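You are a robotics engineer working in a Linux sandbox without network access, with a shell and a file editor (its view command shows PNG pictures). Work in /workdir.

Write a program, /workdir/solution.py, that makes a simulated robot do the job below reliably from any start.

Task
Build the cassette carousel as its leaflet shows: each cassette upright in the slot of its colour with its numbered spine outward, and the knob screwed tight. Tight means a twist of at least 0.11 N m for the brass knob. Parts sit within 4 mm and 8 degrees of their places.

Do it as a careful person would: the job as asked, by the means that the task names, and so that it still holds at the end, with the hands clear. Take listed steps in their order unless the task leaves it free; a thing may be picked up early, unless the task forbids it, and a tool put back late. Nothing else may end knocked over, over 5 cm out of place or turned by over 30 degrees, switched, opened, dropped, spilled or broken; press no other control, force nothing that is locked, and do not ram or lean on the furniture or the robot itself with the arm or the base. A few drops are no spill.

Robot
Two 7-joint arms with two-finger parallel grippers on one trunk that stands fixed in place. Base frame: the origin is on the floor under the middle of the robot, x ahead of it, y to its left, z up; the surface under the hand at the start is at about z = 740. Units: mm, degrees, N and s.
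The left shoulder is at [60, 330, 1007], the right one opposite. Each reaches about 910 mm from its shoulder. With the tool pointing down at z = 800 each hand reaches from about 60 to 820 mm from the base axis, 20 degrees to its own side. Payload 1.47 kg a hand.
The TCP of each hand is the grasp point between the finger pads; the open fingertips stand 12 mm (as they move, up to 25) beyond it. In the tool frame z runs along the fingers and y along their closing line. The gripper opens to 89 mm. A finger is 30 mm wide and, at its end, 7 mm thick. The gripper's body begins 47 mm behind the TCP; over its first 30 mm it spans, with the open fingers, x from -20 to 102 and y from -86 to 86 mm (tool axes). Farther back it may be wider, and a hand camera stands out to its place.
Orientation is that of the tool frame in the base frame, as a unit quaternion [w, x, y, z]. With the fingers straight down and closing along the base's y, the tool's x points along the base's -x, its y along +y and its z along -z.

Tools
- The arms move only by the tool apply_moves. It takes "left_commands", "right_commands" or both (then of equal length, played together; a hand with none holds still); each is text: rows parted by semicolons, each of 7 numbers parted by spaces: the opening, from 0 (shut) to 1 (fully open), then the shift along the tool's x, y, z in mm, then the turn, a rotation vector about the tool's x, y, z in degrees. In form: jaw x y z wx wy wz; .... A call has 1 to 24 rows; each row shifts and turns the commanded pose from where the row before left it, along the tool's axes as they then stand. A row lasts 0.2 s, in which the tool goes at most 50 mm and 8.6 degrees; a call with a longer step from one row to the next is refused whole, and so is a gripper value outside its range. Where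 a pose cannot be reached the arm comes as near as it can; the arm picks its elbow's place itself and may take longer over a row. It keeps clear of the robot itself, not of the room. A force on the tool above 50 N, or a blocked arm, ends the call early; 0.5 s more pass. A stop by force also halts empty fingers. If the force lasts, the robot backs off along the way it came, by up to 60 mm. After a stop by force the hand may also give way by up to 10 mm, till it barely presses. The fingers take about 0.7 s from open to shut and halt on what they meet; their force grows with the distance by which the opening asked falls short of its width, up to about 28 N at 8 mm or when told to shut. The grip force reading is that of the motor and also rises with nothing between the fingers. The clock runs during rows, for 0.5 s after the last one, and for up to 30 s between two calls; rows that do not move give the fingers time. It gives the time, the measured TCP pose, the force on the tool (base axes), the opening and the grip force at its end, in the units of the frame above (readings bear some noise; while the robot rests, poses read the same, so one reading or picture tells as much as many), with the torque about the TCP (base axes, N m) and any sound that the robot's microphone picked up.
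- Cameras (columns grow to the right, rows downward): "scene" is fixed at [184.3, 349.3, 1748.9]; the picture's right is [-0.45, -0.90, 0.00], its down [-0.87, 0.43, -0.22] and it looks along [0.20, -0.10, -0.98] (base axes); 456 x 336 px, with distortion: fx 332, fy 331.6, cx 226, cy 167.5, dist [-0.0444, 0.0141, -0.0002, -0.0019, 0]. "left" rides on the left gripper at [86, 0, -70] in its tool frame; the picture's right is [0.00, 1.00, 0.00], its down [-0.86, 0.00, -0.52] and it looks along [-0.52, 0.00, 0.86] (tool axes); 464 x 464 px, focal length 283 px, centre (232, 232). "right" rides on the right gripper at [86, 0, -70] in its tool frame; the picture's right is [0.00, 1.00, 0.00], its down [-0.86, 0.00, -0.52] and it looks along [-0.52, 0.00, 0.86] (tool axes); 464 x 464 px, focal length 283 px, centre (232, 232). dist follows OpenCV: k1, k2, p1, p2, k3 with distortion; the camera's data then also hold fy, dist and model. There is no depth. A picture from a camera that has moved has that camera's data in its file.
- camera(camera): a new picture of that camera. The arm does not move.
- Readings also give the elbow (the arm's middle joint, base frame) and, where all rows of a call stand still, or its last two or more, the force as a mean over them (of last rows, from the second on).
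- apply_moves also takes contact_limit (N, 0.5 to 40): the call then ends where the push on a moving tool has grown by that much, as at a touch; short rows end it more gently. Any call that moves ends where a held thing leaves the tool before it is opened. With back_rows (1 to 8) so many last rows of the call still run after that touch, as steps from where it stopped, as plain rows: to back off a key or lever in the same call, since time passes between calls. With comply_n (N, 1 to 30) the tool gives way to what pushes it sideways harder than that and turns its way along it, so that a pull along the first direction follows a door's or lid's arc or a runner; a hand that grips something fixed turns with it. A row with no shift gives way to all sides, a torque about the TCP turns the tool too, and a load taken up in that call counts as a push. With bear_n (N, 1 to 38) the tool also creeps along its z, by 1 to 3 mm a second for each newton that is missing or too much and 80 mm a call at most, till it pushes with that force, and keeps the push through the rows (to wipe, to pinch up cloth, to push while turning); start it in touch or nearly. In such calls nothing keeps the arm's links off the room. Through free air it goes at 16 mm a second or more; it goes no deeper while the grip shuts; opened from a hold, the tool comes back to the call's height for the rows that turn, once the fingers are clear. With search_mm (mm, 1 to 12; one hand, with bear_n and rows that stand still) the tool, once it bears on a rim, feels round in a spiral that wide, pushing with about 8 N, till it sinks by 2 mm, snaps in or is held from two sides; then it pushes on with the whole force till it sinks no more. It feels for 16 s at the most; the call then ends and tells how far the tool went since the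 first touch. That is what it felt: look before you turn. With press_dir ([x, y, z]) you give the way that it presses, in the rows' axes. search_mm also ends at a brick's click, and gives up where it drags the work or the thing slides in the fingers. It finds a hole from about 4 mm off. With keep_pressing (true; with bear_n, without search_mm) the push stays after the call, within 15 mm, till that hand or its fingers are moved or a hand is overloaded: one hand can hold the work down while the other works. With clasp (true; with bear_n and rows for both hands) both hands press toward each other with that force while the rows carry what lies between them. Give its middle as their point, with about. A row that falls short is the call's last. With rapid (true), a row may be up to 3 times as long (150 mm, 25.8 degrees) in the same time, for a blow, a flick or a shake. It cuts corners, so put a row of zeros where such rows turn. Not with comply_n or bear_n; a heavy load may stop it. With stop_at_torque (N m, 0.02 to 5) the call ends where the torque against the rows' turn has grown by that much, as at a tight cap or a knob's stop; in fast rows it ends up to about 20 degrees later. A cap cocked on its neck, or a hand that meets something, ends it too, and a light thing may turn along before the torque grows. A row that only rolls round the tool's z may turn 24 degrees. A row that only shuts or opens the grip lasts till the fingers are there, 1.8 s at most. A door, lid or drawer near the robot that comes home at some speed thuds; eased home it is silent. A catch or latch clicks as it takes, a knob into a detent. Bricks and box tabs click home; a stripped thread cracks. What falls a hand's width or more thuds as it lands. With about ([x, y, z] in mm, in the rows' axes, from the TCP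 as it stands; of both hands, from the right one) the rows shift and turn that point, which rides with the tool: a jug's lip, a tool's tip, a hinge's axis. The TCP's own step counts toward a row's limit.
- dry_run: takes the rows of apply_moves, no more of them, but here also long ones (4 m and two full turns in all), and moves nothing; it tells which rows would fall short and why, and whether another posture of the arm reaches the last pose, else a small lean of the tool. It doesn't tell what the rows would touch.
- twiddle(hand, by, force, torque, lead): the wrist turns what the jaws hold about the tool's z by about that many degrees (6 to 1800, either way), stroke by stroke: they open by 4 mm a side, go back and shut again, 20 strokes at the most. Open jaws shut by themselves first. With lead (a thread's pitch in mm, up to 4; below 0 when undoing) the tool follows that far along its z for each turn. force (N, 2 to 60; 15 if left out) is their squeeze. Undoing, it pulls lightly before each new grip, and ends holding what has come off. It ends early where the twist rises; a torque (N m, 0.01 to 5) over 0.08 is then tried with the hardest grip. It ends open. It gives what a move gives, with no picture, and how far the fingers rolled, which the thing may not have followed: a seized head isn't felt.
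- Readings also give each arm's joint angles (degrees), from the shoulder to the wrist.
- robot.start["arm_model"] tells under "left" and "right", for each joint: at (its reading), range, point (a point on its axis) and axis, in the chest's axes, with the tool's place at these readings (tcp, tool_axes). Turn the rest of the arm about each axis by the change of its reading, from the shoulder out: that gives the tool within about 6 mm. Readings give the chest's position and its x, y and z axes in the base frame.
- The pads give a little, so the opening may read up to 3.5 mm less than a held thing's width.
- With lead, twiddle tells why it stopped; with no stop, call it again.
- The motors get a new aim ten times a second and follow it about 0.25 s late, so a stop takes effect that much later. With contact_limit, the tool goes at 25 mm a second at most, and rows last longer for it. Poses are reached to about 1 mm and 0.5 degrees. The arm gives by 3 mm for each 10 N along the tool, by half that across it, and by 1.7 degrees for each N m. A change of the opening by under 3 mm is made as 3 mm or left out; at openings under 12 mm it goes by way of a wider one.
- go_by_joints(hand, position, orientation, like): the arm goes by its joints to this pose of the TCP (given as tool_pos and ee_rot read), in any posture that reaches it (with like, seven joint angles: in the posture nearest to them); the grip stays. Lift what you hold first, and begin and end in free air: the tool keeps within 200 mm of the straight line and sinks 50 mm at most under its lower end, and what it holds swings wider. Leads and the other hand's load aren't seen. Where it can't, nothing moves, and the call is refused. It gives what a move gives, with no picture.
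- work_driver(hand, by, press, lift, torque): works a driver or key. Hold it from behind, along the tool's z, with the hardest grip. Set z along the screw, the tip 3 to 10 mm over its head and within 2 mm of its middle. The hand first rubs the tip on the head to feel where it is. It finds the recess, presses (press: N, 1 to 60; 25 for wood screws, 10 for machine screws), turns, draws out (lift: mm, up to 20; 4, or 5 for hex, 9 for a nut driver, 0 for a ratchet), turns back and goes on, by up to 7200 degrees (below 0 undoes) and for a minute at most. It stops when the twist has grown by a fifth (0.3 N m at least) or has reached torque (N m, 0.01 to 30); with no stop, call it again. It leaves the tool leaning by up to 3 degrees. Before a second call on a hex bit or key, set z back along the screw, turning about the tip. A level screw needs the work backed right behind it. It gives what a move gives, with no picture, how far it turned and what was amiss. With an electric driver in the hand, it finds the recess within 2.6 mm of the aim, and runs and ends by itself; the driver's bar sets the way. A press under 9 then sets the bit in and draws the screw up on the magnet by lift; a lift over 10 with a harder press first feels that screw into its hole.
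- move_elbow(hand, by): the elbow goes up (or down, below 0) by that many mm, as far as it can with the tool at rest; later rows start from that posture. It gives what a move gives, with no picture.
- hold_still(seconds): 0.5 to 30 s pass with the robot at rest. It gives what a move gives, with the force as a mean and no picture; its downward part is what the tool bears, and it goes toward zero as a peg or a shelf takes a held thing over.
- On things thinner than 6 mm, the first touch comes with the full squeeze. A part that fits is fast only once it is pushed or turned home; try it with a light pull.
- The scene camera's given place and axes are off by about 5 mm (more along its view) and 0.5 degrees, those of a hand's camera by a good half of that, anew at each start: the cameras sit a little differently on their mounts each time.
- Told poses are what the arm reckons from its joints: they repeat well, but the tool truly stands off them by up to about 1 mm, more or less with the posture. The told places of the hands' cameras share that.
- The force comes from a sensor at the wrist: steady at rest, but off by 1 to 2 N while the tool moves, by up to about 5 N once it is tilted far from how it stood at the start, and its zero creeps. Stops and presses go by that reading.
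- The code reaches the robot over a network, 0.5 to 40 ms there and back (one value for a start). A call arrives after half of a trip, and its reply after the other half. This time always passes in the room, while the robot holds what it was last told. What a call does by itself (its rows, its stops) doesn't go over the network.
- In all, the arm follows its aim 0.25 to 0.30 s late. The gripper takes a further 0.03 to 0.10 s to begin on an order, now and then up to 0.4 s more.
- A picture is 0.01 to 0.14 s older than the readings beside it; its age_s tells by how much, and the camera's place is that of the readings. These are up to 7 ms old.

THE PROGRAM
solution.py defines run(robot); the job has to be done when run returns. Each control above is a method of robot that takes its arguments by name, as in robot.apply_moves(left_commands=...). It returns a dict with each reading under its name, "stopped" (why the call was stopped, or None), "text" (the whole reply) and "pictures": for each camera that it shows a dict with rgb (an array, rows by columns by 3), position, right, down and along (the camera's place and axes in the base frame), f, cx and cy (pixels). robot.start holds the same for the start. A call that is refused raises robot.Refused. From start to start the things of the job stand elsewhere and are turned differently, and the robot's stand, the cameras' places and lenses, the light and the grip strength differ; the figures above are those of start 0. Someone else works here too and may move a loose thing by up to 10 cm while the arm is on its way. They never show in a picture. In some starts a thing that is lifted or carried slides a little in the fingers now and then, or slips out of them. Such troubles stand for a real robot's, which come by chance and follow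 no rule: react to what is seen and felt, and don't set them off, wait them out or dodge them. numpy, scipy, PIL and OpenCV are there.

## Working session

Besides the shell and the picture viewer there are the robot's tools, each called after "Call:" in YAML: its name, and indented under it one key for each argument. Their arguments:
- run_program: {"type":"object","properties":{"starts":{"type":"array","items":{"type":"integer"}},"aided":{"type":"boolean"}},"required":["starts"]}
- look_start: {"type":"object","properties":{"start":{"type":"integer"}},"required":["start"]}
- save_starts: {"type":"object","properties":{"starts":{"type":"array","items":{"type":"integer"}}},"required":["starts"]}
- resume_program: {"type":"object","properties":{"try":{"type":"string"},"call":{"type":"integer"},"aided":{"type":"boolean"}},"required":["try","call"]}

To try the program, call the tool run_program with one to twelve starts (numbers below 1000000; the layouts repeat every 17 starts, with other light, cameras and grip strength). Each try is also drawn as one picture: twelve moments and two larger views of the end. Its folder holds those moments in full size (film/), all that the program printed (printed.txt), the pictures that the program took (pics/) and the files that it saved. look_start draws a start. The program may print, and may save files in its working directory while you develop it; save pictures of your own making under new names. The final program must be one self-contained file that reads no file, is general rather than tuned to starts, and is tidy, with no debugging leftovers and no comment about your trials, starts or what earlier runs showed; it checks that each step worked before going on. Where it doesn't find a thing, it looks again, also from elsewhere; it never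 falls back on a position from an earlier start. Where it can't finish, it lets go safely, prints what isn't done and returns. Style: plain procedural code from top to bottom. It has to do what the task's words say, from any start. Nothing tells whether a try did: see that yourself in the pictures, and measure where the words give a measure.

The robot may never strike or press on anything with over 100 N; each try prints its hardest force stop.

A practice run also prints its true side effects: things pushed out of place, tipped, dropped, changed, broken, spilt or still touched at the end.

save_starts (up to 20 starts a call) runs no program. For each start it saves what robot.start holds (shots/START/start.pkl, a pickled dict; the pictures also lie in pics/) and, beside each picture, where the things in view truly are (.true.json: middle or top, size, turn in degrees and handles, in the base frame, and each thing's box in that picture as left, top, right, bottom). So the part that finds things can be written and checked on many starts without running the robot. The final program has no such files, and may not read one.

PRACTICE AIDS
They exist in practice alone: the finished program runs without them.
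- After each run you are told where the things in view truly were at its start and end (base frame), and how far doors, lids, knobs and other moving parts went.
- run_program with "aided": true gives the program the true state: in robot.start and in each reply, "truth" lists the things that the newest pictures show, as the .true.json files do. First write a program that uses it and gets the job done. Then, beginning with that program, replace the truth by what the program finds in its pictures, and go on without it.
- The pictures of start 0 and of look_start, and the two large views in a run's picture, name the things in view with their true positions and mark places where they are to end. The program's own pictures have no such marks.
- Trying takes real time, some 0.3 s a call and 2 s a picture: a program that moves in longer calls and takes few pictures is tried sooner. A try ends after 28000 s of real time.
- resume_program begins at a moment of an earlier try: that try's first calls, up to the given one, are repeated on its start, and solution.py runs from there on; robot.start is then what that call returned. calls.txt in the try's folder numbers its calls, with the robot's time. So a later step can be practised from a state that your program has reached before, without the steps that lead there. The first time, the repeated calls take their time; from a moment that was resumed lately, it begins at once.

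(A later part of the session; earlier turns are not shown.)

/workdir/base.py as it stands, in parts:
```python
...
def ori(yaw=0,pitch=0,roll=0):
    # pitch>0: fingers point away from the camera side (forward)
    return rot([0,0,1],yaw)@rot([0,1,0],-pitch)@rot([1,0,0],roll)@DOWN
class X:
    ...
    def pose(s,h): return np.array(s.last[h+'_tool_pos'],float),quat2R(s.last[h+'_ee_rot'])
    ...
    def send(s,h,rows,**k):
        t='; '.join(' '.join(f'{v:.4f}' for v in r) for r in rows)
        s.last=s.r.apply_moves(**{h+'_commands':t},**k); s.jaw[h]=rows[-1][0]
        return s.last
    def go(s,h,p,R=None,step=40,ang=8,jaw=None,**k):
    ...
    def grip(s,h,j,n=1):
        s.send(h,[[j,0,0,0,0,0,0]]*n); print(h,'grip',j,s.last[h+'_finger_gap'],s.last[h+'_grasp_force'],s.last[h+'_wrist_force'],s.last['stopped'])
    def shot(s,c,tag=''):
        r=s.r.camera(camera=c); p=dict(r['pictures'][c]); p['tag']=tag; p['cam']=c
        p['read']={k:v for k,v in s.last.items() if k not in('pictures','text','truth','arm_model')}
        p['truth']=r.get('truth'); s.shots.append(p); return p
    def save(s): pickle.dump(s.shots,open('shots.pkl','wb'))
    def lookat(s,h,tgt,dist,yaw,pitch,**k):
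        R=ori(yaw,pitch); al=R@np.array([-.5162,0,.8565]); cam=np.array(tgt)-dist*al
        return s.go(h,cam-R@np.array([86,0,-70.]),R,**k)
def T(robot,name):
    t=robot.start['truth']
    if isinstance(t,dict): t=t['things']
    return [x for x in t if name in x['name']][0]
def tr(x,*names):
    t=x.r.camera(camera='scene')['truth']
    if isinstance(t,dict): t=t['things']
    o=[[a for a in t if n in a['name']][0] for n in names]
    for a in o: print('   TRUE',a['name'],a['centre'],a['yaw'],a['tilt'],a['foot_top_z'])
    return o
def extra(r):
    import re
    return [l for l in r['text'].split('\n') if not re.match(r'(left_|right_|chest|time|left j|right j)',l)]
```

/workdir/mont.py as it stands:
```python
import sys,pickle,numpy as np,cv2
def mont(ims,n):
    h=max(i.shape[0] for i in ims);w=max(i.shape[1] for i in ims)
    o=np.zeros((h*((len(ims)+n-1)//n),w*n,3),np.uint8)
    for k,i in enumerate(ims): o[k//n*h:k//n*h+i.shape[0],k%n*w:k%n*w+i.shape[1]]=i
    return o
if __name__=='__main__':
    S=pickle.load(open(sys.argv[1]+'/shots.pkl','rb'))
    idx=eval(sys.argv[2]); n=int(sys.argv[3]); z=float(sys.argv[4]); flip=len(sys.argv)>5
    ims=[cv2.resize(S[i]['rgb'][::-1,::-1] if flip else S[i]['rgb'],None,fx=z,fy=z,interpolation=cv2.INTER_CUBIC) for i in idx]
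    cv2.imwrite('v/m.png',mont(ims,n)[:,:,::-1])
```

Call:
run_program:
  starts: [24]
  aided: true

```text
start 24: the program ran to its end; ended at 40 s after 38 calls; force stops 0; side effects: none; picture: runs/008_start24/film.png
truly, at the start (base frame, mm): carousel foot middle [485.0, 109.0, 831.0], turned -112.0 degrees; brass bearing middle [280.0, 338.0, 745.0], turned -163.0 degrees; carousel platter middle [476.0, -118.0, 763.0], turned -84.0 degrees; red cassette case middle [502.0, 348.0, 798.0], turned -90.0 degrees; orange cassette case middle [398.0, 302.0, 798.0], turned -90.0 degrees; yellow cassette case middle [502.0, 256.0, 798.0], turned -90.0 degrees; green cassette case middle [398.0, 394.0, 798.0], turned -90.0 degrees; teal cassette case middle [398.0, 256.0, 798.0], turned -90.0 degrees; blue cassette case middle [502.0, 302.0, 798.0], turned -90.0 degrees; purple cassette case middle [398.0, 348.0, 798.0], turned -90.0 degrees; pink cassette case middle [502.0, 394.0, 798.0], turned -90.0 degrees; carousel column middle [237.0, 180.0, 776.0], turned -180.0 degrees; carousel crown middle [282.0, -78.0, 750.0], turned -36.0 degrees; brass knob middle [322.0, 208.0, 755.0], turned -115.0 degrees; carousel leaflet middle [740.0, 124.0, 873.0], turned -88.0 degrees
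truly, at the end (base frame, mm): carousel foot middle [485.0, 109.0, 831.0], turned -112.0 degrees; brass bearing middle [486.0, 109.0, 913.0], turned -162.0 degrees; carousel platter middle [476.0, -118.0, 763.0], turned -84.0 degrees; red cassette case middle [502.0, 348.0, 798.0], turned -90.0 degrees; orange cassette case middle [398.0, 302.0, 798.0], turned -90.0 degrees; yellow cassette case middle [502.0, 256.0, 798.0], turned -90.0 degrees; green cassette case middle [398.0, 394.0, 798.0], turned -90.0 degrees; teal cassette case middle [398.0, 256.0, 798.0], turned -90.0 degrees; blue cassette case middle [502.0, 302.0, 798.0], turned -90.0 degrees; purple cassette case middle [398.0, 348.0, 798.0], turned -90.0 degrees; pink cassette case middle [502.0, 394.0, 798.0], turned -90.0 degrees; carousel column middle [237.0, 180.0, 776.0], turned -180.0 degrees; carousel crown middle [282.0, -78.0, 750.0], turned -36.0 degrees; paper panel middle [423.0, -350.0, 811.0], turned -90.0 degrees; lantern post middle [305.0, -317.0, 828.0], turned -90.0 degrees; paper panel middle [467.0, -350.0, 811.0], turned -90.0 degrees
-0.9] gap 88.7 J [-33, -36, 55, 144, 84, 36, 104] 
left go [ 485.  109. 1000.] err [ 0.1 -0.1  0.7] 0.23 F [-0.3, -0.1, -0.1] gap 88.7 J [-71, -29, 84, 108, 29, 76, 144] 
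[[-0.2, -0.1, -0.5], [-0.2, -0.1, -0.5], [-0.2, -0.1, -0.5], [0.6, -0.4, -0.7], [1.2, 0.5, -0.6], [1.2, 0.5, -0.6], [1.9, 0.4, -0.7], [2.0, 0.2, -0.6], [2.0, 0.2, -0.6], [1.1, 0.5, -0.4], [1.0, 0.6, -0.6], [1.0, 0.6, -0.5]]
left go [ 280.  338. 1000.] err [0.4 0.1 0.3] 0.12 F [0.2, -0.2, 0.1] gap 62.1 J [-39, -61, 24, 151, 21, 87, 111] 
left go [280. 338. 790.] err [-0.4 -0.1 -0.2] 0.26 F [0.1, -0.1, 0.2] gap 62.1 J [-22, -32, 30, 177, 28, 35, 120] 
left go [280. 338. 765.] err [-0.3  0.   0. ] 0.12 F [0.1, -0.1, 0.2] gap 62.1 J [-22, -23, 31, 178, 29, 24, 119] 
left grip 0 42.0 27.9 [-0.2, 0.0, 0.7] None
left go [280. 338. 980.] err [ 0.  -0.4 -0.7] 0.18 F [-0.1, 0.1, -1.3] gap 42.0 J [-26, -57, 18, 155, 15, 80, 120] 
   TRUE brass bearing [281.0, 337.0, 960.0] -163.0 1 [954.0, 966.0]
left go [486. 110. 980.] err [-0.8  0.4 -0.1] 0.35 F [0.1, 0.1, -1.2] gap 42.0 J [-38, 2, 67, 113, -3, 65, 169] 
left go [486. 110. 955.] err [ 0.8 -0.4 -0.1] 0.48 F [0.1, -0.1, -0.9] gap 42.0 J [-36, 7, 66, 115, -7, 62, 172] 
left go [486. 110. 882.] err [ 0.7  0.2 63.9] 0.51 F [-0.1, 0.0, -0.9] gap 42.0 J [-35, 7, 65, 116, -8, 61, 173] stopped in row 4 (left hand): the force on the tool changed by as much
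   TRUE brass bearing [487.0, 110.0, 926.0] -163.0 2 [920.0, 933.0]
stopped in row 5 (left hand): it sank and bears again, or is held from two sides; the commanded pose is now the measured one ['the left tool went since the first touch: [-1.0, 0.0, -12.6]', 'stopped in row 5 (left hand): it sank and bears again, or is held from two sides; the commanded pose is now the measured one'] [485.4, 110.2, 932.2] [0.0, -0.4, 0.7] 36.7
   TRUE brass bearing [486.0, 109.0, 913.0] -162.0 5 [905.0, 921.0]
   TRUE carousel foot [485.0, 109.0, 831.0] -112.0 0 [740.0, 922.0]
left go [485.4 110.2 882. ] err [ 0.   0.  50.2] 0.78 F [0.3, -0.5, 1.0] gap 42.0 J [-34, 9, 64, 117, -9, 59, 174] stopped in row 2 (left hand): the force on the tool changed by as much
   TRUE brass bearing [486.0, 109.0, 913.0] -162.0 5 [905.0, 921.0]
left grip 0.7 62.4 0.1 [0.1, -0.1, 0.1] None
[]
   TRUE brass bearing [486.0, 109.0, 913.0] -162.0 5 [905.0, 921.0]
   TRUE carousel foot [485.0, 109.0, 831.0] -112.0 0 [740.0, 922.0]
left go [ 485.  109. 1000.] err [-0.2 -0.1 -0.3] 0.36 F [0.4, 0.3, 0.0] gap 62.4 J [-36, 0, 64, 111, 0, 68, 168] 
[]
```

```bash
cd /workdir; cat > ov2.py <<'E'
import pickle,numpy as np,cv2
from mont import mont
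S=pickle.load(open('runs/008_start24/shots.pkl','rb'))
def side(s,c,w,z0,z1,k):
    c=np.array(c,float); n=c-s['position']; n[2]=0; n/=np.linalg.norm(n); t=np.array([n[1],-n[0],0])
    u,v=np.meshgrid(np.arange(-w,w,1/k),np.arange(z1,z0,-1/k))
    P=np.array([c[0],c[1],0])+u[...,None]*t+v[...,None]*np.array([0,0,1.])
    d=P-s['position']; z=d@s['along']
    im=cv2.remap(s['rgb'],(s['cx']+s['f']*(d@s['right'])/z-.5).astype('f4'),(s['cy']+s['f']*(d@s['down'])/z-.5).astype('f4'),cv2.INTER_CUBIC)
    im=(255*(im/255.)**.7).astype('u1')
    for a in range(-w,w,5):
        for b in range(0,z1-z0,5): cv2.circle(im,(int((a+w)*k),int(b*k)),1,(255,0,0),-1)
    print(s['position'],np.linalg.norm(c-s['position']))
    return im
if __name__=='__main__':
    cv2.imwrite('v/m.png',mont([side(S[0],[485,109,915],15,890,930,14),side(S[1],[485,109,915],15,890,930,14),side(S[2],[485,109,915],25,890,930,10)],3)[:,:,::-1])
E
python3 ov2.py
```

```text
[430.9 156.6 933.6] 74.42130071424447
[434.6 153.4 893. ] 70.67899263571884
[ 418.6  165.4 1070.6] 178.32913390694176
```

View /workdir/v/m.png

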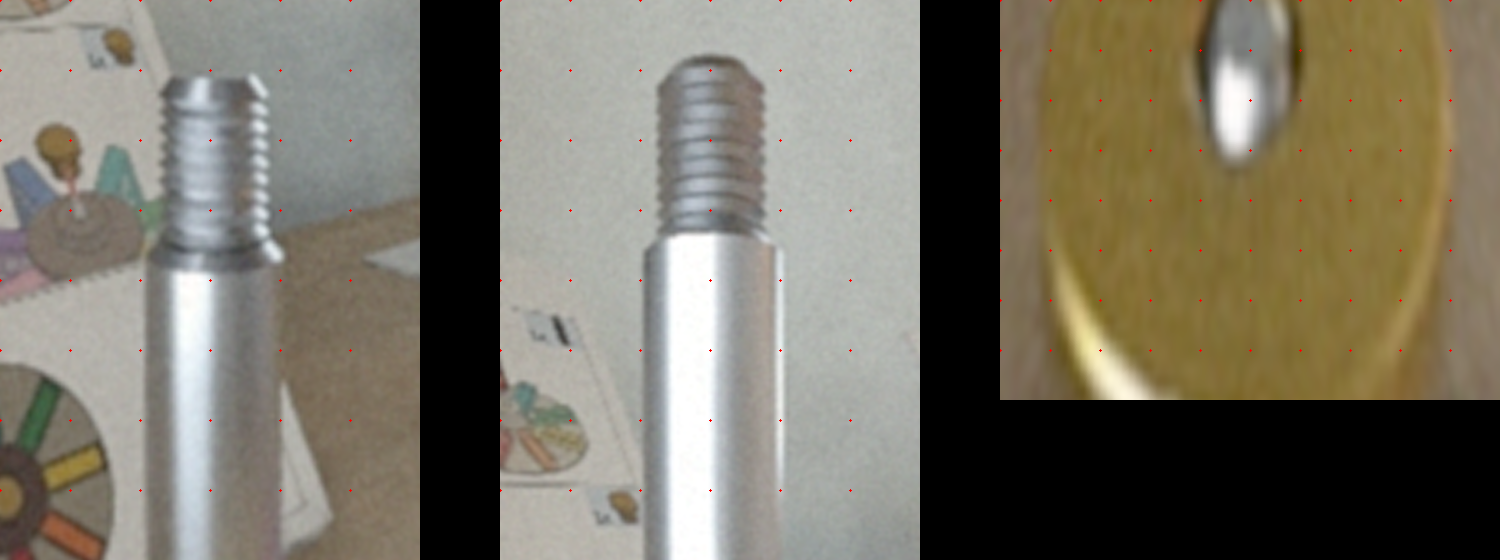

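```bash
cd /workdir; tail -9 runs/007_start24/calls.txt; cat > e7.py <<'E'
def run(robot):
    x=X(robot); x.jaw['left']=0
    p,R=x.pose('left'); print(p)
    def st(tag):
        r=x.last; print(tag,r['left_tool_pos'],r['left_wrist_force'],r['left_torque'],(r['stopped'] or '')[:50])
    for k in range(4):
        x.send('left',[[0,0,0,1,0,0,0]]); st('push')
        if x.last['left_wrist_force'][2]>12: break
    tr(x,'bearing')
    for k in range(3):
        x.send('left',[[0,0,0,2,0,0,0]]*3,contact_limit=8); st('push')
        if x.last['stopped']: break
    tr(x,'bearing','foot')
    x.shot('left'); x.save()
E
cat base.py e7.py > solution.py
```

```text
22 21.5 s apply_moves
23 21.5 s camera
24 21.6 s camera
25 23.4 s apply_moves
26 23.4 s camera
27 24.3 s apply_moves
28 24.3 s camera
29 25.3 s apply_moves
30 25.3 s camera
```

Call:
resume_program:
  try: "runs/007_start24"
  call: 25
  aided: true

```text
start 24: the program ran to its end; ended at 28 s after 8 calls; force stops 0; side effects: carousel bearing is still touched; picture: runs/009_start24/film.png
truly, at the start (base frame, mm): carousel foot middle [485.0, 109.0, 831.0], turned -112.0 degrees; brass bearing middle [280.0, 338.0, 745.0], turned -163.0 degrees; carousel platter middle [476.0, -118.0, 763.0], turned -84.0 degrees; red cassette case middle [502.0, 348.0, 798.0], turned -90.0 degrees; orange cassette case middle [398.0, 302.0, 798.0], turned -90.0 degrees; yellow cassette case middle [502.0, 256.0, 798.0], turned -90.0 degrees; green cassette case middle [398.0, 394.0, 798.0], turned -90.0 degrees; teal cassette case middle [398.0, 256.0, 798.0], turned -90.0 degrees; blue cassette case middle [502.0, 302.0, 798.0], turned -90.0 degrees; purple cassette case middle [398.0, 348.0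, 798.0], turned -90.0 degrees; pink cassette case middle [502.0, 394.0, 798.0], turned -90.0 degrees; carousel column middle [237.0, 180.0, 776.0], turned -180.0 degrees; carousel crown middle [282.0, -78.0, 750.0], turned -36.0 degrees; brass knob middle [322.0, 208.0, 755.0], turned -115.0 degrees; carousel leaflet middle [740.0, 124.0, 873.0], turned -88.0 degrees
truly, at the end (base frame, mm): carousel foot middle [485.0, 109.0, 831.0], turned -112.0 degrees; brass bearing middle [485.0, 109.0, 911.0], turned -165.0 degrees; carousel platter middle [476.0, -118.0, 763.0], turned -84.0 degrees; red cassette case middle [502.0, 348.0, 798.0], turned -90.0 degrees; orange cassette case middle [398.0, 302.0, 798.0], turned -90.0 degrees; yellow cassette case middle [502.0, 256.0, 798.0], turned -90.0 degrees; green cassette case middle [398.0, 394.0, 798.0], turned -90.0 degrees; teal cassette case middle [398.0, 256.0, 798.0], turned -90.0 degrees; blue cassette case middle [502.0, 302.0, 798.0], turned -90.0 degrees; purple cassette case middle [398.0, 348.0, 798.0], turned -90.0 degrees; pink cassette case middle [502.0, 394.0, 798.0], turned -90.0 degrees; carousel crown middle [282.0, -78.0, 750.0], turned -36.0 degrees; paper panel middle [423.0, -350.0, 811.0], turned -90.0 degrees; lantern post middle [305.0, -317.0, 828.0], turned -90.0 degrees; paper panel middle [467.0, -350.0, 811.0], turned -90.0 degrees; lantern post middle [305.0, -369.0, 828.0], turned 90.0 degrees
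[484.7 109.4 932.7]
push [484.7, 109.3, 932.7] [0.2, 2.4, 0.2] [0.04, 0.0, 0.0] 
push [484.7, 109.3, 932.7] [-0.9, 3.1, 2.5] [0.07, 0.02, 0.0] 
push [484.7, 109.3, 932.7] [-1.9, 3.6, 4.9] [0.1, 0.06, 0.0] 
push [484.7, 109.3, 932.7] [-3.2, 4.2, 7.1] [0.1, 0.06, 0.0] 
   TRUE brass bearing [485.0, 109.0, 913.0] -163.0 1 [907.0, 919.0]
push [485.4, 109.2, 929.8] [-0.3, 1.1, 0.7] [0.02, -0.01, 0.07] stopped in row 3 (left hand): the force on the too
   TRUE brass bearing [485.0, 109.0, 911.0] -165.0 6 [902.0, 919.0]
   TRUE carousel foot [485.0, 109.0, 831.0] -112.0 0 [740.0, 922.0]
```

```bash
cd /workdir; cat > e7.py <<'E'
def run(robot):
    x=X(robot); x.jaw['left']=0
    p,R=x.pose('left'); print(p)
    def st(tag):
        r=x.last; print(tag,r['left_tool_pos'],r['left_wrist_force'],r['left_torque'],(r['stopped'] or '')[:50])
    for k in range(14):
        F=np.array(x.last['left_wrist_force'])-[0,0,-1.1]
        d=np.array([F[0]*.15,F[1]*.15,-np.clip((4-F[2])*.3,-1,1.2)])
        x.send('left',[[0,*(R.T@d),0,0,0]]); st('adm')
    tr(x,'bearing','foot')
    x.shot('left'); x.save()
E
cat base.py e7.py > solution.py
```

```text
(no output)
```

Call:
resume_program:
  try: "runs/007_start24"
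  call: 25
  aided: true

```text
start 24: the program ran to its end; ended at 34 s after 16 calls; force stops 0; side effects: carousel bearing is still touched; picture: runs/010_start24/film.png
truly, at the start (base frame, mm): carousel foot middle [485.0, 109.0, 831.0], turned -112.0 degrees; brass bearing middle [280.0, 338.0, 745.0], turned -163.0 degrees; carousel platter middle [476.0, -118.0, 763.0], turned -84.0 degrees; red cassette case middle [502.0, 348.0, 798.0], turned -90.0 degrees; orange cassette case middle [398.0, 302.0, 798.0], turned -90.0 degrees; yellow cassette case middle [502.0, 256.0, 798.0], turned -90.0 degrees; green cassette case middle [398.0, 394.0, 798.0], turned -90.0 degrees; teal cassette case middle [398.0, 256.0, 798.0], turned -90.0 degrees; blue cassette case middle [502.0, 302.0, 798.0], turned -90.0 degrees; purple cassette case middle [398.0, 348.0, 798.0], turned -90.0 degrees; pink cassette case middle [502.0, 394.0, 798.0], turned -90.0 degrees; carousel column middle [237.0, 180.0, 776.0], turned -180.0 degrees; carousel crown middle [282.0, -78.0, 750.0], turned -36.0 degrees; brass knob middle [322.0, 208.0, 755.0], turned -115.0 degrees; carousel leaflet middle [740.0, 124.0, 873.0], turned -88.0 degrees
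truly, at the end (base frame, mm): carousel foot middle [485.0, 109.0, 831.0], turned -112.0 degrees; brass bearing middle [485.0, 109.0, 913.0], turned -163.0 degrees; carousel platter middle [476.0, -118.0, 763.0], turned -84.0 degrees; red cassette case middle [502.0, 348.0, 798.0], turned -90.0 degrees; orange cassette case middle [398.0, 302.0, 798.0], turned -90.0 degrees; yellow cassette case middle [502.0, 256.0, 798.0], turned -90.0 degrees; green cassette case middle [398.0, 394.0, 798.0], turned -90.0 degrees; teal cassette case middle [398.0, 256.0, 798.0], turned -90.0 degrees; blue cassette case middle [502.0, 302.0, 798.0], turned -90.0 degrees; purple cassette case middle [398.0, 348.0, 798.0], turned -90.0 degrees; pink cassette case middle [502.0, 394.0, 798.0], turned -90.0 degrees; carousel crown middle [282.0, -78.0, 750.0], turned -36.0 degrees; paper panel middle [423.0, -350.0, 811.0], turned -90.0 degrees; lantern post middle [305.0, -317.0, 828.0], turned -90.0 degrees; paper panel middle [467.0, -350.0, 811.0], turned -90.0 degrees; lantern post middle [305.0, -369.0, 828.0], turned 90.0 degrees
[484.7 109.4 932.7]
adm [484.7, 109.3, 932.7] [0.2, 2.4, 0.2] [0.04, 0.0, 0.0] 
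adm [484.7, 109.3, 932.7] [-0.9, 1.4, 2.6] [0.05, 0.02, 0.02] 
adm [484.7, 109.3, 932.7] [-0.6, 1.3, 2.8] [0.05, 0.03, 0.01] 
adm [484.7, 109.3, 932.7] [-0.8, 1.3, 2.7] [0.04, 0.0, 0.01] 
adm [484.7, 109.3, 932.7] [-0.7, 1.2, 2.8] [0.04, 0.01, 0.01] 
adm [484.6, 109.4, 932.7] [0.6, 0.9, 3.9] [0.04, 0.0, 0.02] 
adm [484.6, 109.4, 932.7] [2.1, -1.9, 1.7] [-0.01, -0.04, 0.01] 
adm [484.7, 109.4, 932.7] [-1.0, 0.7, 5.5] [0.03, 0.03, 0.01] 
adm [484.7, 109.4, 932.7] [0.0, 0.3, 3.2] [0.02, 0.01, 0.01] 
adm [484.7, 109.4, 932.7] [0.0, 0.3, 3.2] [0.03, 0.01, 0.01] 
adm [484.7, 109.4, 932.7] [-0.1, 0.3, 3.1] [0.03, -0.01, 0.01] 
adm [484.7, 109.4, 932.7] [0.0, 0.2, 3.2] [0.03, 0.02, 0.0] 
adm [484.7, 109.4, 932.7] [0.0, 0.3, 3.2] [0.02, 0.02, 0.01] 
adm [484.7, 109.4, 932.6] [0.9, -0.2, 0.7] [0.01, 0.01, 0.02] 
   TRUE brass bearing [485.0, 109.0, 913.0] -163.0 1 [907.0, 919.0]
   TRUE carousel foot [485.0, 109.0, 831.0] -112.0 0 [740.0, 922.0]
```

```bash
cd /workdir; cat > e7.py <<'E'
def run(robot):
    x=X(robot); x.jaw['left']=0
    p,R=x.pose('left'); print(p)
    def st(tag):
        r=x.last; print(tag,r['left_tool_pos'],r['left_wrist_force'],r['left_torque'],(r['stopped'] or '')[:150],r['time'])
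    x.shot('left')
    x.go('right',[440,-100,1000],ori(20,20))
    x.lookat('right',[485,109,935],190,50,45); x.shot('right')
    for d in ([1,1,0],[-2,-2,0],[1,1,0],[1,-1,0],[-2,2,0],[1,-1,0]):
        x.send('left',[[0,*(R.T@d),0,0,0]]*1,bear_n=3); st(d)
        if x.pose('left')[0][2]<929: break
    else:
        r=x.send('left',[[0,0,0,0,0,0,0]]*5,bear_n=8,search_mm=2); st('search'); print(extra(r))
    tr(x,'bearing','foot')
    x.shot('left');x.shot('right'); x.save()
E
cat base.py e7.py > solution.py
```

```text
(no output)
```

Call:
resume_program:
  try: "runs/007_start24"
  call: 25
  aided: true

```text
start 24: the program ran to its end; ended at 49 s after 14 calls; force stops 0; side effects: carousel bearing is still touched; picture: runs/011_start24/film.png
truly, at the start (base frame, mm): carousel foot middle [485.0, 109.0, 831.0], turned -112.0 degrees; brass bearing middle [280.0, 338.0, 745.0], turned -163.0 degrees; carousel platter middle [476.0, -118.0, 763.0], turned -84.0 degrees; red cassette case middle [502.0, 348.0, 798.0], turned -90.0 degrees; orange cassette case middle [398.0, 302.0, 798.0], turned -90.0 degrees; yellow cassette case middle [502.0, 256.0, 798.0], turned -90.0 degrees; green cassette case middle [398.0, 394.0, 798.0], turned -90.0 degrees; teal cassette case middle [398.0, 256.0, 798.0], turned -90.0 degrees; blue cassette case middle [502.0, 302.0, 798.0], turned -90.0 degrees; purple cassette case middle [398.0, 348.0, 798.0], turned -90.0 degrees; pink cassette case middle [502.0, 394.0, 798.0], turned -90.0 degrees; carousel column middle [237.0, 180.0, 776.0], turned -180.0 degrees; carousel crown middle [282.0, -78.0, 750.0], turned -36.0 degrees; brass knob middle [322.0, 208.0, 755.0], turned -115.0 degrees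; carousel leaflet middle [740.0, 124.0, 873.0], turned -88.0 degrees
truly, at the end (base frame, mm): carousel foot middle [485.0, 109.0, 831.0], turned -112.0 degrees; brass bearing middle [485.0, 109.0, 909.0], turned -165.0 degrees; carousel platter middle [476.0, -118.0, 763.0], turned -84.0 degrees; red cassette case middle [502.0, 348.0, 798.0], turned -90.0 degrees; orange cassette case middle [398.0, 302.0, 798.0], turned -90.0 degrees; yellow cassette case middle [502.0, 256.0, 798.0], turned -90.0 degrees; green cassette case middle [398.0, 394.0, 798.0], turned -90.0 degrees; teal cassette case middle [398.0, 256.0, 798.0], turned -90.0 degrees; blue cassette case middle [502.0, 302.0, 798.0], turned -90.0 degrees; purple cassette case middle [398.0, 348.0, 798.0], turned -90.0 degrees; pink cassette case middle [502.0, 394.0, 798.0], turned -90.0 degrees; carousel crown middle [282.0, -78.0, 750.0], turned -36.0 degrees; carousel leaflet middle [740.0, 124.0, 873.0], turned -88.0 degrees; lantern post middle [305.0, -317.0, 828.0], turned -90.0 degrees; paper panel middle [423.0, -350.0, 811.0], turned -90.0 degrees; paper panel middle [467.0, -350.0, 811.0], turned -90.0 degrees
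[484.7 109.4 932.7]
right go [ 440 -100 1000] err [ 1.  -1.1  0.2] 0.21 F [0.4, 0.4, -0.2] gap 88.7 J [37, -19, -4, 137, -8, 42, -161] 
right go [437.4  52.2 992. ] err [0.2 0.4 0.4] 0.3 F [0.2, 0.4, -1.7] gap 88.7 J [84, -9, -41, 142, -12, 0, -176] 
[1, 1, 0] [484.7, 109.3, 932.8] [-4.3, 1.9, 2.5] [0.07, 0.08, 0.02]  28.2
[-2, -2, 0] [484.6, 109.2, 932.8] [1.0, 4.3, 0.9] [0.12, 0.0, -0.02]  29.0
[1, 1, 0] [484.6, 109.3, 932.8] [-2.7, 3.0, 3.8] [0.1, 0.04, 0.03]  29.7
[1, -1, 0] [484.7, 109.2, 932.7] [-4.0, 4.9, 3.0] [0.14, 0.1, 0.01]  30.5
[-2, 2, 0] [484.6, 109.3, 932.7] [1.9, 0.9, 1.2] [0.06, -0.04, 0.02]  31.2
[1, -1, 0] [484.6, 109.3, 932.7] [0.4, 1.3, 3.3] [0.03, -0.01, 0.01]  32.0
search [484.9, 109.2, 928.5] [-2.0, 1.7, 7.9] [0.04, 0.09, 0.07]  48.9
['the left tool went since the first touch: [0.1, 0.0, -4.2]']
   TRUE brass bearing [485.0, 109.0, 909.0] -165.0 2 [903.0, 916.0]
   TRUE carousel foot [485.0, 109.0, 831.0] -112.0 0 [740.0, 922.0]
```

```bash
cd /workdir; cat > crop.py <<'E'
import sys,pickle,numpy as np,cv2
from mont import mont
S=pickle.load(open(sys.argv[1]+'/shots.pkl','rb'))
idx=eval(sys.argv[2]); c=np.array(eval(sys.argv[3]),float); w=int(sys.argv[4]); k=float(sys.argv[5])
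ims=[]
for i in idx:
    s=S[i]; d=c-s['position']; z=d@s['along']; u=s['cx']+s['f']*(d@s['right'])/z; v=s['cy']+s['f']*(d@s['down'])/z
    M=np.array([[-k,0,k*(u+w)],[0,-k,k*(v+w)]]); ims.append(cv2.warpAffine(s['rgb'],M,(int(2*w*k),int(2*w*k)),flags=cv2.INTER_CUBIC))
cv2.imwrite('v/m.png',mont(ims,min(4,len(ims)))[:,:,::-1])
E
python3 crop.py runs/011_start24 "[0,1,2,3]" "[485,109,913]" 60 3
```

```text
(no output)
```

View /workdir/v/m.png

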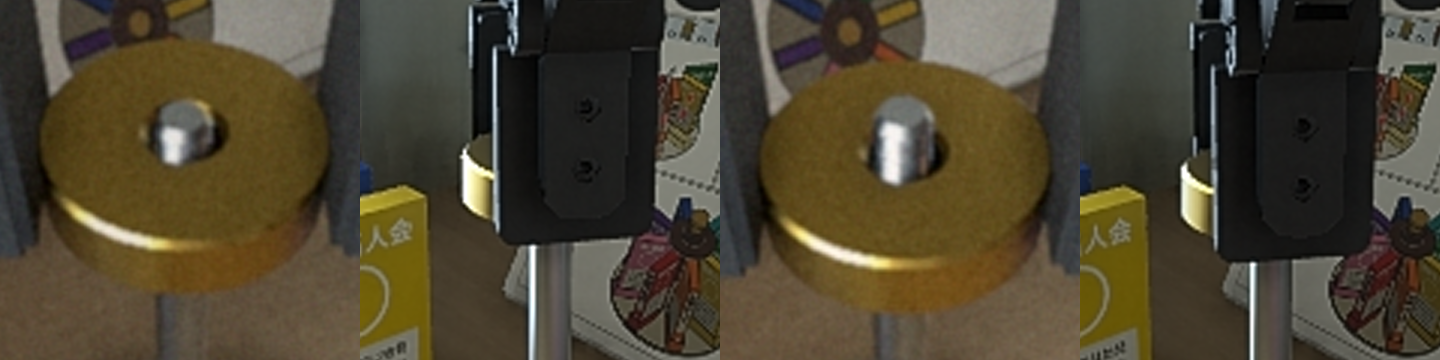

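```bash
cd /workdir; cat > e7.py <<'E'
def run(robot):
    x=X(robot); x.jaw['left']=0
    p,R=x.pose('left'); print(p)
    def st(tag):
        r=x.last; print(tag,r['left_tool_pos'],r['left_wrist_force'],r['left_torque'],(r['stopped'] or '')[:50],r['time'],extra(r))
    for k in range(22):
        F=np.array(x.last['left_wrist_force'])-[0,0,-1.1]
        d=np.array([F[0]*.1,F[1]*.1,-np.clip((20-F[2])*.3,-1,2)])
        x.send('left',[[0,*(R.T@d),0,0,0]]); st('adm')
        if k%7==6: tr(x,'bearing')
    x.grip('left',.6); tr(x,'bearing','foot')
    x.shot('left'); x.save()
E
cat base.py e7.py > solution.py
```

```text
(no output)
```

Call:
resume_program:
  try: "runs/007_start24"
  call: 25
  aided: true

```text
start 24: the program ran to its end; ended at 42 s after 28 calls; force stops 0; side effects: none; picture: runs/012_start24/film.png
truly, at the start (base frame, mm): carousel foot middle [485.0, 109.0, 831.0], turned -112.0 degrees; brass bearing middle [280.0, 338.0, 745.0], turned -163.0 degrees; carousel platter middle [476.0, -118.0, 763.0], turned -84.0 degrees; red cassette case middle [502.0, 348.0, 798.0], turned -90.0 degrees; orange cassette case middle [398.0, 302.0, 798.0], turned -90.0 degrees; yellow cassette case middle [502.0, 256.0, 798.0], turned -90.0 degrees; green cassette case middle [398.0, 394.0, 798.0], turned -90.0 degrees; teal cassette case middle [398.0, 256.0, 798.0], turned -90.0 degrees; blue cassette case middle [502.0, 302.0, 798.0], turned -90.0 degrees; purple cassette case middle [398.0, 348.0, 798.0], turned -90.0 degrees; pink cassette case middle [502.0, 394.0, 798.0], turned -90.0 degrees; carousel column middle [237.0, 180.0, 776.0], turned -180.0 degrees; carousel crown middle [282.0, -78.0, 750.0], turned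 -36.0 degrees; brass knob middle [322.0, 208.0, 755.0], turned -115.0 degrees; carousel leaflet middle [740.0, 124.0, 873.0], turned -88.0 degrees
truly, at the end (base frame, mm): carousel foot middle [485.0, 109.0, 831.0], turned -112.0 degrees; brass bearing middle [485.0, 109.0, 909.0], turned -174.0 degrees; carousel platter middle [476.0, -118.0, 763.0], turned -84.0 degrees; red cassette case middle [502.0, 348.0, 798.0], turned -90.0 degrees; orange cassette case middle [398.0, 302.0, 798.0], turned -90.0 degrees; yellow cassette case middle [502.0, 256.0, 798.0], turned -90.0 degrees; green cassette case middle [398.0, 394.0, 798.0], turned -90.0 degrees; teal cassette case middle [398.0, 256.0, 798.0], turned -90.0 degrees; blue cassette case middle [502.0, 302.0, 798.0], turned -90.0 degrees; purple cassette case middle [398.0, 348.0, 798.0], turned -90.0 degrees; pink cassette case middle [502.0, 394.0, 798.0], turned -90.0 degrees; carousel crown middle [282.0, -78.0, 750.0], turned -36.0 degrees; paper panel middle [423.0, -350.0, 811.0], turned -90.0 degrees; lantern post middle [305.0, -317.0, 828.0], turned -90.0 degrees; paper panel middle [467.0, -350.0, 811.0], turned -90.0 degrees; lantern post middle [305.0, -369.0, 828.0], turned 90.0 degrees
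[484.7 109.4 932.7]
adm [484.7, 109.3, 932.7] [-1.1, 2.3, 2.4] [0.05, 0.02, 0.0]  24.1 []
adm [484.7, 109.4, 932.7] [-3.3, 2.1, 6.6] [0.06, 0.07, 0.01]  24.9 []
adm [484.6, 109.4, 932.3] [-2.4, 1.8, 9.1] [0.07, 0.08, 0.01]  25.6 []
adm [484.8, 109.6, 930.7] [-3.6, 2.5, 10.6] [0.05, 0.08, 0.01]  26.4 []
adm [484.9, 109.6, 930.6] [-5.3, 3.3, 14.6] [0.09, 0.12, 0.06]  27.1 []
adm [484.9, 109.5, 930.4] [-4.1, 2.9, 15.4] [0.09, 0.11, 0.07]  27.9 []
adm [485.1, 109.3, 929.5] [-3.9, 3.0, 15.8] [0.07, 0.11, 0.07]  28.6 []
   TRUE brass bearing [485.0, 109.0, 911.0] -164.0 2 [904.0, 917.0]
adm [485.2, 109.3, 929.2] [-2.5, 2.5, 15.9] [0.08, 0.07, 0.06]  29.4 []
adm [485.2, 109.1, 928.2] [-2.5, 1.2, 15.9] [0.04, 0.08, 0.06]  30.1 []
adm [485.3, 109.1, 927.5] [-0.7, 0.8, 15.7] [0.0, 0.02, 0.06]  30.9 []
adm [485.3, 109.2, 926.5] [-0.2, 0.3, 14.9] [0.01, 0.0, 0.07]  31.6 []
adm [485.2, 109.1, 925.2] [-0.5, 0.2, 14.5] [0.0, -0.02, 0.06]  32.4 []
adm [485.1, 109.2, 922.4] [0.4, -0.5, 12.4] [0.01, -0.01, 0.05]  33.1 []
adm [485.1, 109.2, 922.4] [-0.7, 0.4, 16.0] [0.01, 0.04, 0.04]  33.9 []
   TRUE brass bearing [485.0, 109.0, 909.0] -173.0 4 [902.0, 917.0]
adm [485.1, 109.2, 922.3] [-1.8, 0.9, 17.9] [0.01, 0.04, 0.02]  34.6 []
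adm [485.1, 109.2, 922.3] [-1.9, 0.8, 18.0] [0.02, 0.02, 0.01]  35.4 []
adm [485.2, 109.2, 921.7] [-2.6, 1.2, 19.2] [0.02, 0.02, 0.01]  36.1 []
adm [485.1, 109.2, 921.7] [0.8, 0.0, 17.0] [0.01, 0.04, 0.01]  36.9 []
adm [485.1, 109.2, 921.7] [-0.6, 0.6, 19.3] [0.02, 0.03, 0.0]  37.6 []
adm [485.1, 109.2, 921.7] [-0.7, 0.5, 19.4] [0.02, 0.01, 0.01]  38.4 []
adm [485.1, 109.2, 921.7] [-0.7, 0.6, 19.4] [0.02, 0.02, 0.01]  39.1 []
   TRUE brass bearing [485.0, 109.0, 909.0] -174.0 4 [901.0, 916.0]
adm [485.1, 109.2, 921.7] [0.5, -0.1, 17.1] [0.03, 0.0, 0.0]  39.9 []
left grip 0.6 53.2 0.1 [0.0, 0.0, 0.0] None
   TRUE brass bearing [485.0, 109.0, 909.0] -174.0 4 [901.0, 916.0]
   TRUE carousel foot [485.0, 109.0, 831.0] -112.0 0 [740.0, 922.0]
```

```bash
cd /workdir; cat > e7.py <<'E'
def run(robot):
    x=X(robot); x.jaw['left']=0
    p,R=x.pose('left'); print(p)
    def st(tag):
        r=x.last; print(tag,r['left_tool_pos'],r['left_wrist_force'],r['left_torque'],(r['stopped'] or '')[:50],r['time'],extra(r))
    x.go('left',[485,109,940],R,step=5); tr(x,'bearing')
    x.grip('left',.55); st('rel')
    if tr(x,'bearing')[0]['centre'][2]<900: return
    x.go('left',[485,109,932.5],R,step=5)
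    x.grip('left',0)
    for k in range(6):
        x.send('left',[[0,0,0,.5,0,0,6*(-1)**(k//2)]]*3); st('tw')
    tr(x,'bearing')
    x.grip('left',.55); st('rel')
    tr(x,'bearing','foot')
E
cat base.py e7.py > solution.py
```

```text
(no output)
```

Call:
resume_program:
  try: "runs/007_start24"
  call: 22
  aided: true

```text
start 24: the program ran to its end; ended at 35 s after 15 calls; force stops 0; side effects: none; picture: runs/013_start24/film.png
truly, at the start (base frame, mm): carousel foot middle [485.0, 109.0, 831.0], turned -112.0 degrees; brass bearing middle [280.0, 338.0, 745.0], turned -163.0 degrees; carousel platter middle [476.0, -118.0, 763.0], turned -84.0 degrees; red cassette case middle [502.0, 348.0, 798.0], turned -90.0 degrees; orange cassette case middle [398.0, 302.0, 798.0], turned -90.0 degrees; yellow cassette case middle [502.0, 256.0, 798.0], turned -90.0 degrees; green cassette case middle [398.0, 394.0, 798.0], turned -90.0 degrees; teal cassette case middle [398.0, 256.0, 798.0], turned -90.0 degrees; blue cassette case middle [502.0, 302.0, 798.0], turned -90.0 degrees; purple cassette case middle [398.0, 348.0, 798.0], turned -90.0 degrees; pink cassette case middle [502.0, 394.0, 798.0], turned -90.0 degrees; carousel column middle [237.0, 180.0, 776.0], turned -180.0 degrees; carousel crown middle [282.0, -78.0, 750.0], turned -36.0 degrees; brass knob middle [322.0, 208.0, 755.0], turned -115.0 degrees; carousel leaflet middle [740.0, 124.0, 873.0], turned -88.0 degrees
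truly, at the end (base frame, mm): carousel foot middle [485.0, 109.0, 831.0], turned -112.0 degrees; brass bearing middle [485.0, 109.0, 908.0], turned 151.0 degrees; carousel platter middle [476.0, -118.0, 763.0], turned -84.0 degrees; red cassette case middle [502.0, 348.0, 798.0], turned -90.0 degrees; orange cassette case middle [398.0, 302.0, 798.0], turned -90.0 degrees; yellow cassette case middle [502.0, 256.0, 798.0], turned -90.0 degrees; green cassette case middle [398.0, 394.0, 798.0], turned -90.0 degrees; teal cassette case middle [398.0, 256.0, 798.0], turned -90.0 degrees; blue cassette case middle [502.0, 302.0, 798.0], turned -90.0 degrees; purple cassette case middle [398.0, 348.0, 798.0], turned -90.0 degrees; pink cassette case middle [502.0, 394.0, 798.0], turned -90.0 degrees; carousel column middle [237.0, 180.0, 776.0], turned -180.0 degrees; carousel crown middle [282.0, -78.0, 750.0], turned -36.0 degrees; brass knob middle [322.0, 208.0, 755.0], turned -115.0 degrees; paper panel middle [423.0, -350.0, 811.0], turned -90.0 degrees; lantern post middle [305.0, -317.0, 828.0], turned -90.0 degrees
[484.5 108.8 953.7]
left go [485 109 940] err [-0.3 -0.2  0.8] 0.0 F [0.0, 0.0, -0.9] gap 41.7 J [-88, -7, 113, 117, 8, 59, 171] 
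   TRUE brass bearing [485.0, 109.0, 921.0] -163.0 0 [915.0, 927.0]
left grip 0.55 48.8 0.1 [-0.1, 0.0, 0.1] None
rel [484.6, 108.7, 940.8] [-0.1, 0.0, 0.1] [0.01, -0.02, 0.01]  23.6 []
   TRUE brass bearing [485.0, 109.0, 912.0] -165.0 12 [902.0, 922.0]
left go [485.  109.  932.5] err [ 0.   0.2 -0.1] 0.0 F [0.1, -0.1, 0.0] gap 48.8 J [-88, -9, 113, 118, 9, 58, 170] 
left grip 0 42.3 27.7 [0.0, -0.2, 0.0] None
tw [485.0, 108.9, 932.1] [-0.5, 0.1, 2.6] [0.01, 0.02, 0.05]  27.2 []
tw [484.8, 109.0, 931.4] [-1.7, 1.0, 4.8] [0.01, 0.06, 0.11]  28.4 []
tw [485.6, 108.6, 930.2] [-0.2, -0.9, 4.1] [0.01, 0.02, 0.04]  29.7 []
tw [485.8, 108.8, 929.6] [-0.8, 1.3, 6.1] [0.01, 0.04, -0.08]  30.9 []
tw [485.6, 108.9, 928.3] [-4.2, 2.1, 9.2] [0.06, 0.09, 0.09]  32.0 []
tw [485.4, 108.8, 927.6] [-4.3, 1.7, 9.3] [0.06, 0.09, 0.15]  33.2 []
   TRUE brass bearing [485.0, 109.0, 908.0] 151.0 9 [899.0, 918.0]
left grip 0.55 48.8 0.2 [0.1, -0.1, 0.2] None
rel [485.4, 108.8, 927.6] [0.1, -0.1, 0.2] [0.01, 0.01, 0.01]  35.1 []
   TRUE brass bearing [485.0, 109.0, 908.0] 151.0 9 [899.0, 918.0]
   TRUE carousel foot [485.0, 109.0, 831.0] -112.0 0 [740.0, 922.0]
```

```bash
cd /workdir; cat > e7.py <<'E'
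def run(robot):
    x=X(robot); x.jaw['left']=.7
    p,R=x.pose('left'); print(p)
    def st(tag):
        r=x.last; print(tag,r['left_tool_pos'],r['left_wrist_force'],r['left_torque'],(r['stopped'] or '')[:50],r['time'],extra(r))
    x.go('left',[485,109,960],R,step=10)
    x.grip('left',.2)
    x.go('left',[485,109,945],R,step=5)
    for k in range(20):
        F=np.array(x.last['left_wrist_force'])
        d=np.array([F[0]*.1,F[1]*.1,-np.clip((30-F[2])*.3,-1,2)])
        x.send('left',[[.2,*(R.T@d),0,0,0]]); st('adm')
        if k%5==4:
            if tr(x,'bearing')[0]['centre'][2]<850: break
    tr(x,'bearing','foot')
E
cat base.py e7.py > solution.py
```

```text
(no output)
```

Call:
resume_program:
  try: "runs/007_start24"
  call: 27
  aided: true

```text
start 24: the program ran to its end; ended at 43 s after 28 calls; force stops 0; side effects: carousel bearing is still touched; picture: runs/014_start24/film.png
truly, at the start (base frame, mm): carousel foot middle [485.0, 109.0, 831.0], turned -112.0 degrees; brass bearing middle [280.0, 338.0, 745.0], turned -163.0 degrees; carousel platter middle [476.0, -118.0, 763.0], turned -84.0 degrees; red cassette case middle [502.0, 348.0, 798.0], turned -90.0 degrees; orange cassette case middle [398.0, 302.0, 798.0], turned -90.0 degrees; yellow cassette case middle [502.0, 256.0, 798.0], turned -90.0 degrees; green cassette case middle [398.0, 394.0, 798.0], turned -90.0 degrees; teal cassette case middle [398.0, 256.0, 798.0], turned -90.0 degrees; blue cassette case middle [502.0, 302.0, 798.0], turned -90.0 degrees; purple cassette case middle [398.0, 348.0, 798.0], turned -90.0 degrees; pink cassette case middle [502.0, 394.0, 798.0], turned -90.0 degrees; carousel column middle [237.0, 180.0, 776.0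], turned -180.0 degrees; carousel crown middle [282.0, -78.0, 750.0], turned -36.0 degrees; brass knob middle [322.0, 208.0, 755.0], turned -115.0 degrees; carousel leaflet middle [740.0, 124.0, 873.0], turned -88.0 degrees
truly, at the end (base frame, mm): carousel foot middle [485.0, 109.0, 831.0], turned -112.0 degrees; brass bearing middle [485.0, 109.0, 901.0], turned -163.0 degrees; carousel platter middle [476.0, -118.0, 763.0], turned -84.0 degrees; red cassette case middle [502.0, 348.0, 798.0], turned -90.0 degrees; orange cassette case middle [398.0, 302.0, 798.0], turned -90.0 degrees; yellow cassette case middle [502.0, 256.0, 798.0], turned -90.0 degrees; green cassette case middle [398.0, 394.0, 798.0], turned -90.0 degrees; teal cassette case middle [398.0, 256.0, 798.0], turned -90.0 degrees; blue cassette case middle [502.0, 302.0, 798.0], turned -90.0 degrees; purple cassette case middle [398.0, 348.0, 798.0], turned -90.0 degrees; pink cassette case middle [502.0, 394.0, 798.0], turned -90.0 degrees; carousel crown middle [282.0, -78.0, 750.0], turned -36.0 degrees; paper panel middle [423.0, -350.0, 811.0], turned -90.0 degrees; lantern post middle [305.0, -317.0, 828.0], turned -90.0 degrees; paper panel middle [467.0, -350.0, 811.0], turned -90.0 degrees; lantern post middle [305.0, -369.0, 828.0], turned 90.0 degrees
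[484.7 109.4 932.8]
left go [485 109 960] err [ 0.  -0.4  0.3] 0.11 F [0.0, -0.2, 0.1] gap 62.1 J [-85, -5, 111, 115, 5, 62, 173] 
left grip 0.2 17.2 0.1 [0.1, -0.1, 0.0] None
left go [485 109 945] err [-0.3  0.  -0.2] 0.0 F [0.0, -0.1, 0.1] gap 17.2 J [-86, -7, 111, 117, 8, 60, 171] 
adm [484.9, 108.9, 943.9] [-0.8, 0.5, 2.9] [0.01, 0.03, 0.01]  28.7 []
adm [484.9, 108.9, 943.9] [-2.8, 1.4, 7.2] [0.05, 0.08, 0.03]  29.5 []
adm [484.6, 108.7, 943.3] [-2.2, 1.1, 8.9] [0.09, 0.08, 0.02]  30.2 []
adm [484.9, 108.8, 941.7] [-1.6, 0.5, 10.1] [0.08, 0.04, 0.01]  31.0 []
adm [484.9, 108.9, 941.7] [-4.7, 2.2, 14.8] [0.1, 0.13, 0.04]  31.7 []
   TRUE brass bearing [485.0, 109.0, 911.0] -163.0 0 [905.0, 916.0]
adm [484.8, 109.0, 941.7] [-4.5, 2.4, 18.3] [0.11, 0.15, 0.01]  32.5 []
adm [484.9, 108.9, 939.9] [-4.8, 2.7, 19.1] [0.12, 0.19, 0.01]  33.2 []
adm [484.8, 108.9, 939.6] [-4.0, 2.5, 21.5] [0.12, 0.19, 0.0]  34.0 []
adm [484.9, 109.0, 939.6] [-6.1, 3.5, 26.1] [0.14, 0.23, 0.0]  34.7 []
adm [484.8, 109.1, 939.6] [-5.2, 3.0, 27.8] [0.12, 0.21, 0.01]  35.5 []
   TRUE brass bearing [485.0, 109.0, 909.0] -163.0 0 [903.0, 915.0]
adm [484.9, 109.5, 938.9] [-5.3, 1.8, 28.1] [0.07, 0.2, 0.0]  36.2 []
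adm [484.9, 109.1, 937.9] [-3.0, 0.4, 27.2] [0.04, 0.13, 0.02]  37.0 []
adm [484.9, 109.2, 937.9] [-3.0, 0.6, 27.1] [0.02, 0.13, 0.01]  37.7 []
adm [484.8, 109.6, 937.2] [-3.0, 0.5, 27.1] [0.03, 0.11, 0.02]  38.5 []
adm [484.8, 109.5, 936.7] [-1.5, -0.1, 26.6] [0.02, 0.08, 0.01]  39.2 []
   TRUE brass bearing [485.0, 109.0, 906.0] -163.0 1 [900.0, 912.0]
adm [484.5, 109.5, 934.8] [-1.5, 1.5, 26.5] [0.06, 0.09, 0.01]  40.0 []
adm [484.5, 109.5, 933.9] [-1.3, 0.2, 26.0] [0.07, 0.07, 0.02]  40.7 []
adm [484.5, 109.6, 933.5] [-2.1, 0.6, 26.7] [0.04, 0.08, 0.01]  41.5 []
adm [484.3, 109.2, 931.9] [-1.6, 1.3, 26.7] [0.08, 0.05, 0.01]  42.2 []
adm [484.4, 109.4, 931.4] [-1.4, 0.5, 26.7] [0.05, 0.05, 0.01]  43.0 []
   TRUE brass bearing [485.0, 109.0, 901.0] -163.0 1 [895.0, 906.0]
   TRUE brass bearing [485.0, 109.0, 901.0] -163.0 1 [895.0, 906.0]
   TRUE carousel foot [485.0, 109.0, 831.0] -112.0 0 [740.0, 922.0]
```

```bash
cd /workdir; cat > e7.py <<'E'
def run(robot):
    x=X(robot); x.jaw['left']=.2
    p,R=x.pose('left'); print(p)
    def st(tag):
        r=x.last; print(tag,r['left_tool_pos'],r['left_wrist_force'],(r['stopped'] or '')[:50],r['time'],extra(r))
    for k in range(12):
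        F=np.array(x.last['left_wrist_force'])
        d=np.array([F[0]*.1,F[1]*.1,-4])
        x.send('left',[[.2,*(R.T@d),0,0,0]]); st('adm')
        if F[2]>38: break
        if k%4==3:
            if tr(x,'bearing')[0]['centre'][2]<840: break
    tr(x,'bearing','foot')
E
cat base.py e7.py > solution.py
```

```text
(no output)
```

Call:
resume_program:
  try: "runs/014_start24"
  call: 54
  aided: true

```text
start 24: the program ran to its end; ended at 52 s after 16 calls; force stops 0; side effects: carousel bearing is still touched; picture: runs/015_start24/film.png
truly, at the start (base frame, mm): carousel foot middle [485.0, 109.0, 831.0], turned -112.0 degrees; brass bearing middle [280.0, 338.0, 745.0], turned -163.0 degrees; carousel platter middle [476.0, -118.0, 763.0], turned -84.0 degrees; red cassette case middle [502.0, 348.0, 798.0], turned -90.0 degrees; orange cassette case middle [398.0, 302.0, 798.0], turned -90.0 degrees; yellow cassette case middle [502.0, 256.0, 798.0], turned -90.0 degrees; green cassette case middle [398.0, 394.0, 798.0], turned -90.0 degrees; teal cassette case middle [398.0, 256.0, 798.0], turned -90.0 degrees; blue cassette case middle [502.0, 302.0, 798.0], turned -90.0 degrees; purple cassette case middle [398.0, 348.0, 798.0], turned -90.0 degrees; pink cassette case middle [502.0, 394.0, 798.0], turned -90.0 degrees; carousel column middle [237.0, 180.0, 776.0], turned -180.0 degrees; carousel crown middle [282.0, -78.0, 750.0], turned -36.0 degrees; brass knob middle [322.0, 208.0, 755.0], turned -115.0 degrees; carousel leaflet middle [740.0, 124.0, 873.0], turned -88.0 degrees
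truly, at the end (base frame, mm): carousel foot middle [485.0, 109.0, 831.0], turned -112.0 degrees; brass bearing middle [485.0, 109.0, 852.0], turned -163.0 degrees; carousel platter middle [476.0, -118.0, 763.0], turned -84.0 degrees; red cassette case middle [502.0, 348.0, 798.0], turned -90.0 degrees; orange cassette case middle [398.0, 302.0, 798.0], turned -90.0 degrees; yellow cassette case middle [502.0, 256.0, 798.0], turned -90.0 degrees; green cassette case middle [398.0, 394.0, 798.0], turned -90.0 degrees; teal cassette case middle [398.0, 256.0, 798.0], turned -90.0 degrees; blue cassette case middle [502.0, 302.0, 798.0], turned -90.0 degrees; purple cassette case middle [398.0, 348.0, 798.0], turned -90.0 degrees; pink cassette case middle [502.0, 394.0, 798.0], turned -90.0 degrees; carousel crown middle [282.0, -78.0, 750.0], turned -36.0 degrees; paper panel middle [423.0, -350.0, 811.0], turned -90.0 degrees; lantern post middle [305.0, -317.0, 828.0], turned -90.0 degrees; paper panel middle [467.0, -350.0, 811.0], turned -90.0 degrees; carousel leaflet middle [740.0, 124.0, 873.0], turned -88.0 degrees
[484.5 109.4 931.2]
adm [484.5, 109.5, 927.4] [0.3, -0.6, 26.0]  43.8 []
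adm [484.3, 109.5, 923.0] [0.7, -0.3, 26.0]  44.5 []
adm [484.4, 109.6, 918.9] [0.7, -0.2, 25.8]  45.2 []
adm [484.4, 109.4, 915.5] [-0.1, 0.2, 26.2]  46.0 []
   TRUE brass bearing [485.0, 109.0, 885.0] -163.0 1 [879.0, 891.0]
adm [484.3, 109.5, 911.3] [-0.1, 0.0, 26.1]  46.8 []
adm [484.2, 109.3, 907.1] [0.1, -0.4, 26.0]  47.5 []
adm [484.3, 109.5, 903.0] [0.4, -0.4, 26.0]  48.3 []
adm [484.3, 109.6, 899.0] [0.2, -0.4, 26.1]  49.0 []
   TRUE brass bearing [485.0, 109.0, 868.0] -163.0 1 [862.0, 874.0]
adm [484.4, 109.5, 895.2] [0.1, -0.1, 26.0]  49.8 []
adm [484.3, 109.5, 891.0] [0.2, -0.3, 25.9]  50.5 []
adm [484.4, 109.4, 887.2] [0.3, -0.2, 26.0]  51.3 []
adm [484.6, 109.5, 882.8] [-0.3, -0.4, 26.1]  52.0 []
   TRUE brass bearing [485.0, 109.0, 852.0] -163.0 1 [846.0, 858.0]
   TRUE brass bearing [485.0, 109.0, 852.0] -163.0 1 [846.0, 858.0]
   TRUE carousel foot [485.0, 109.0, 831.0] -112.0 0 [740.0, 922.0]
```

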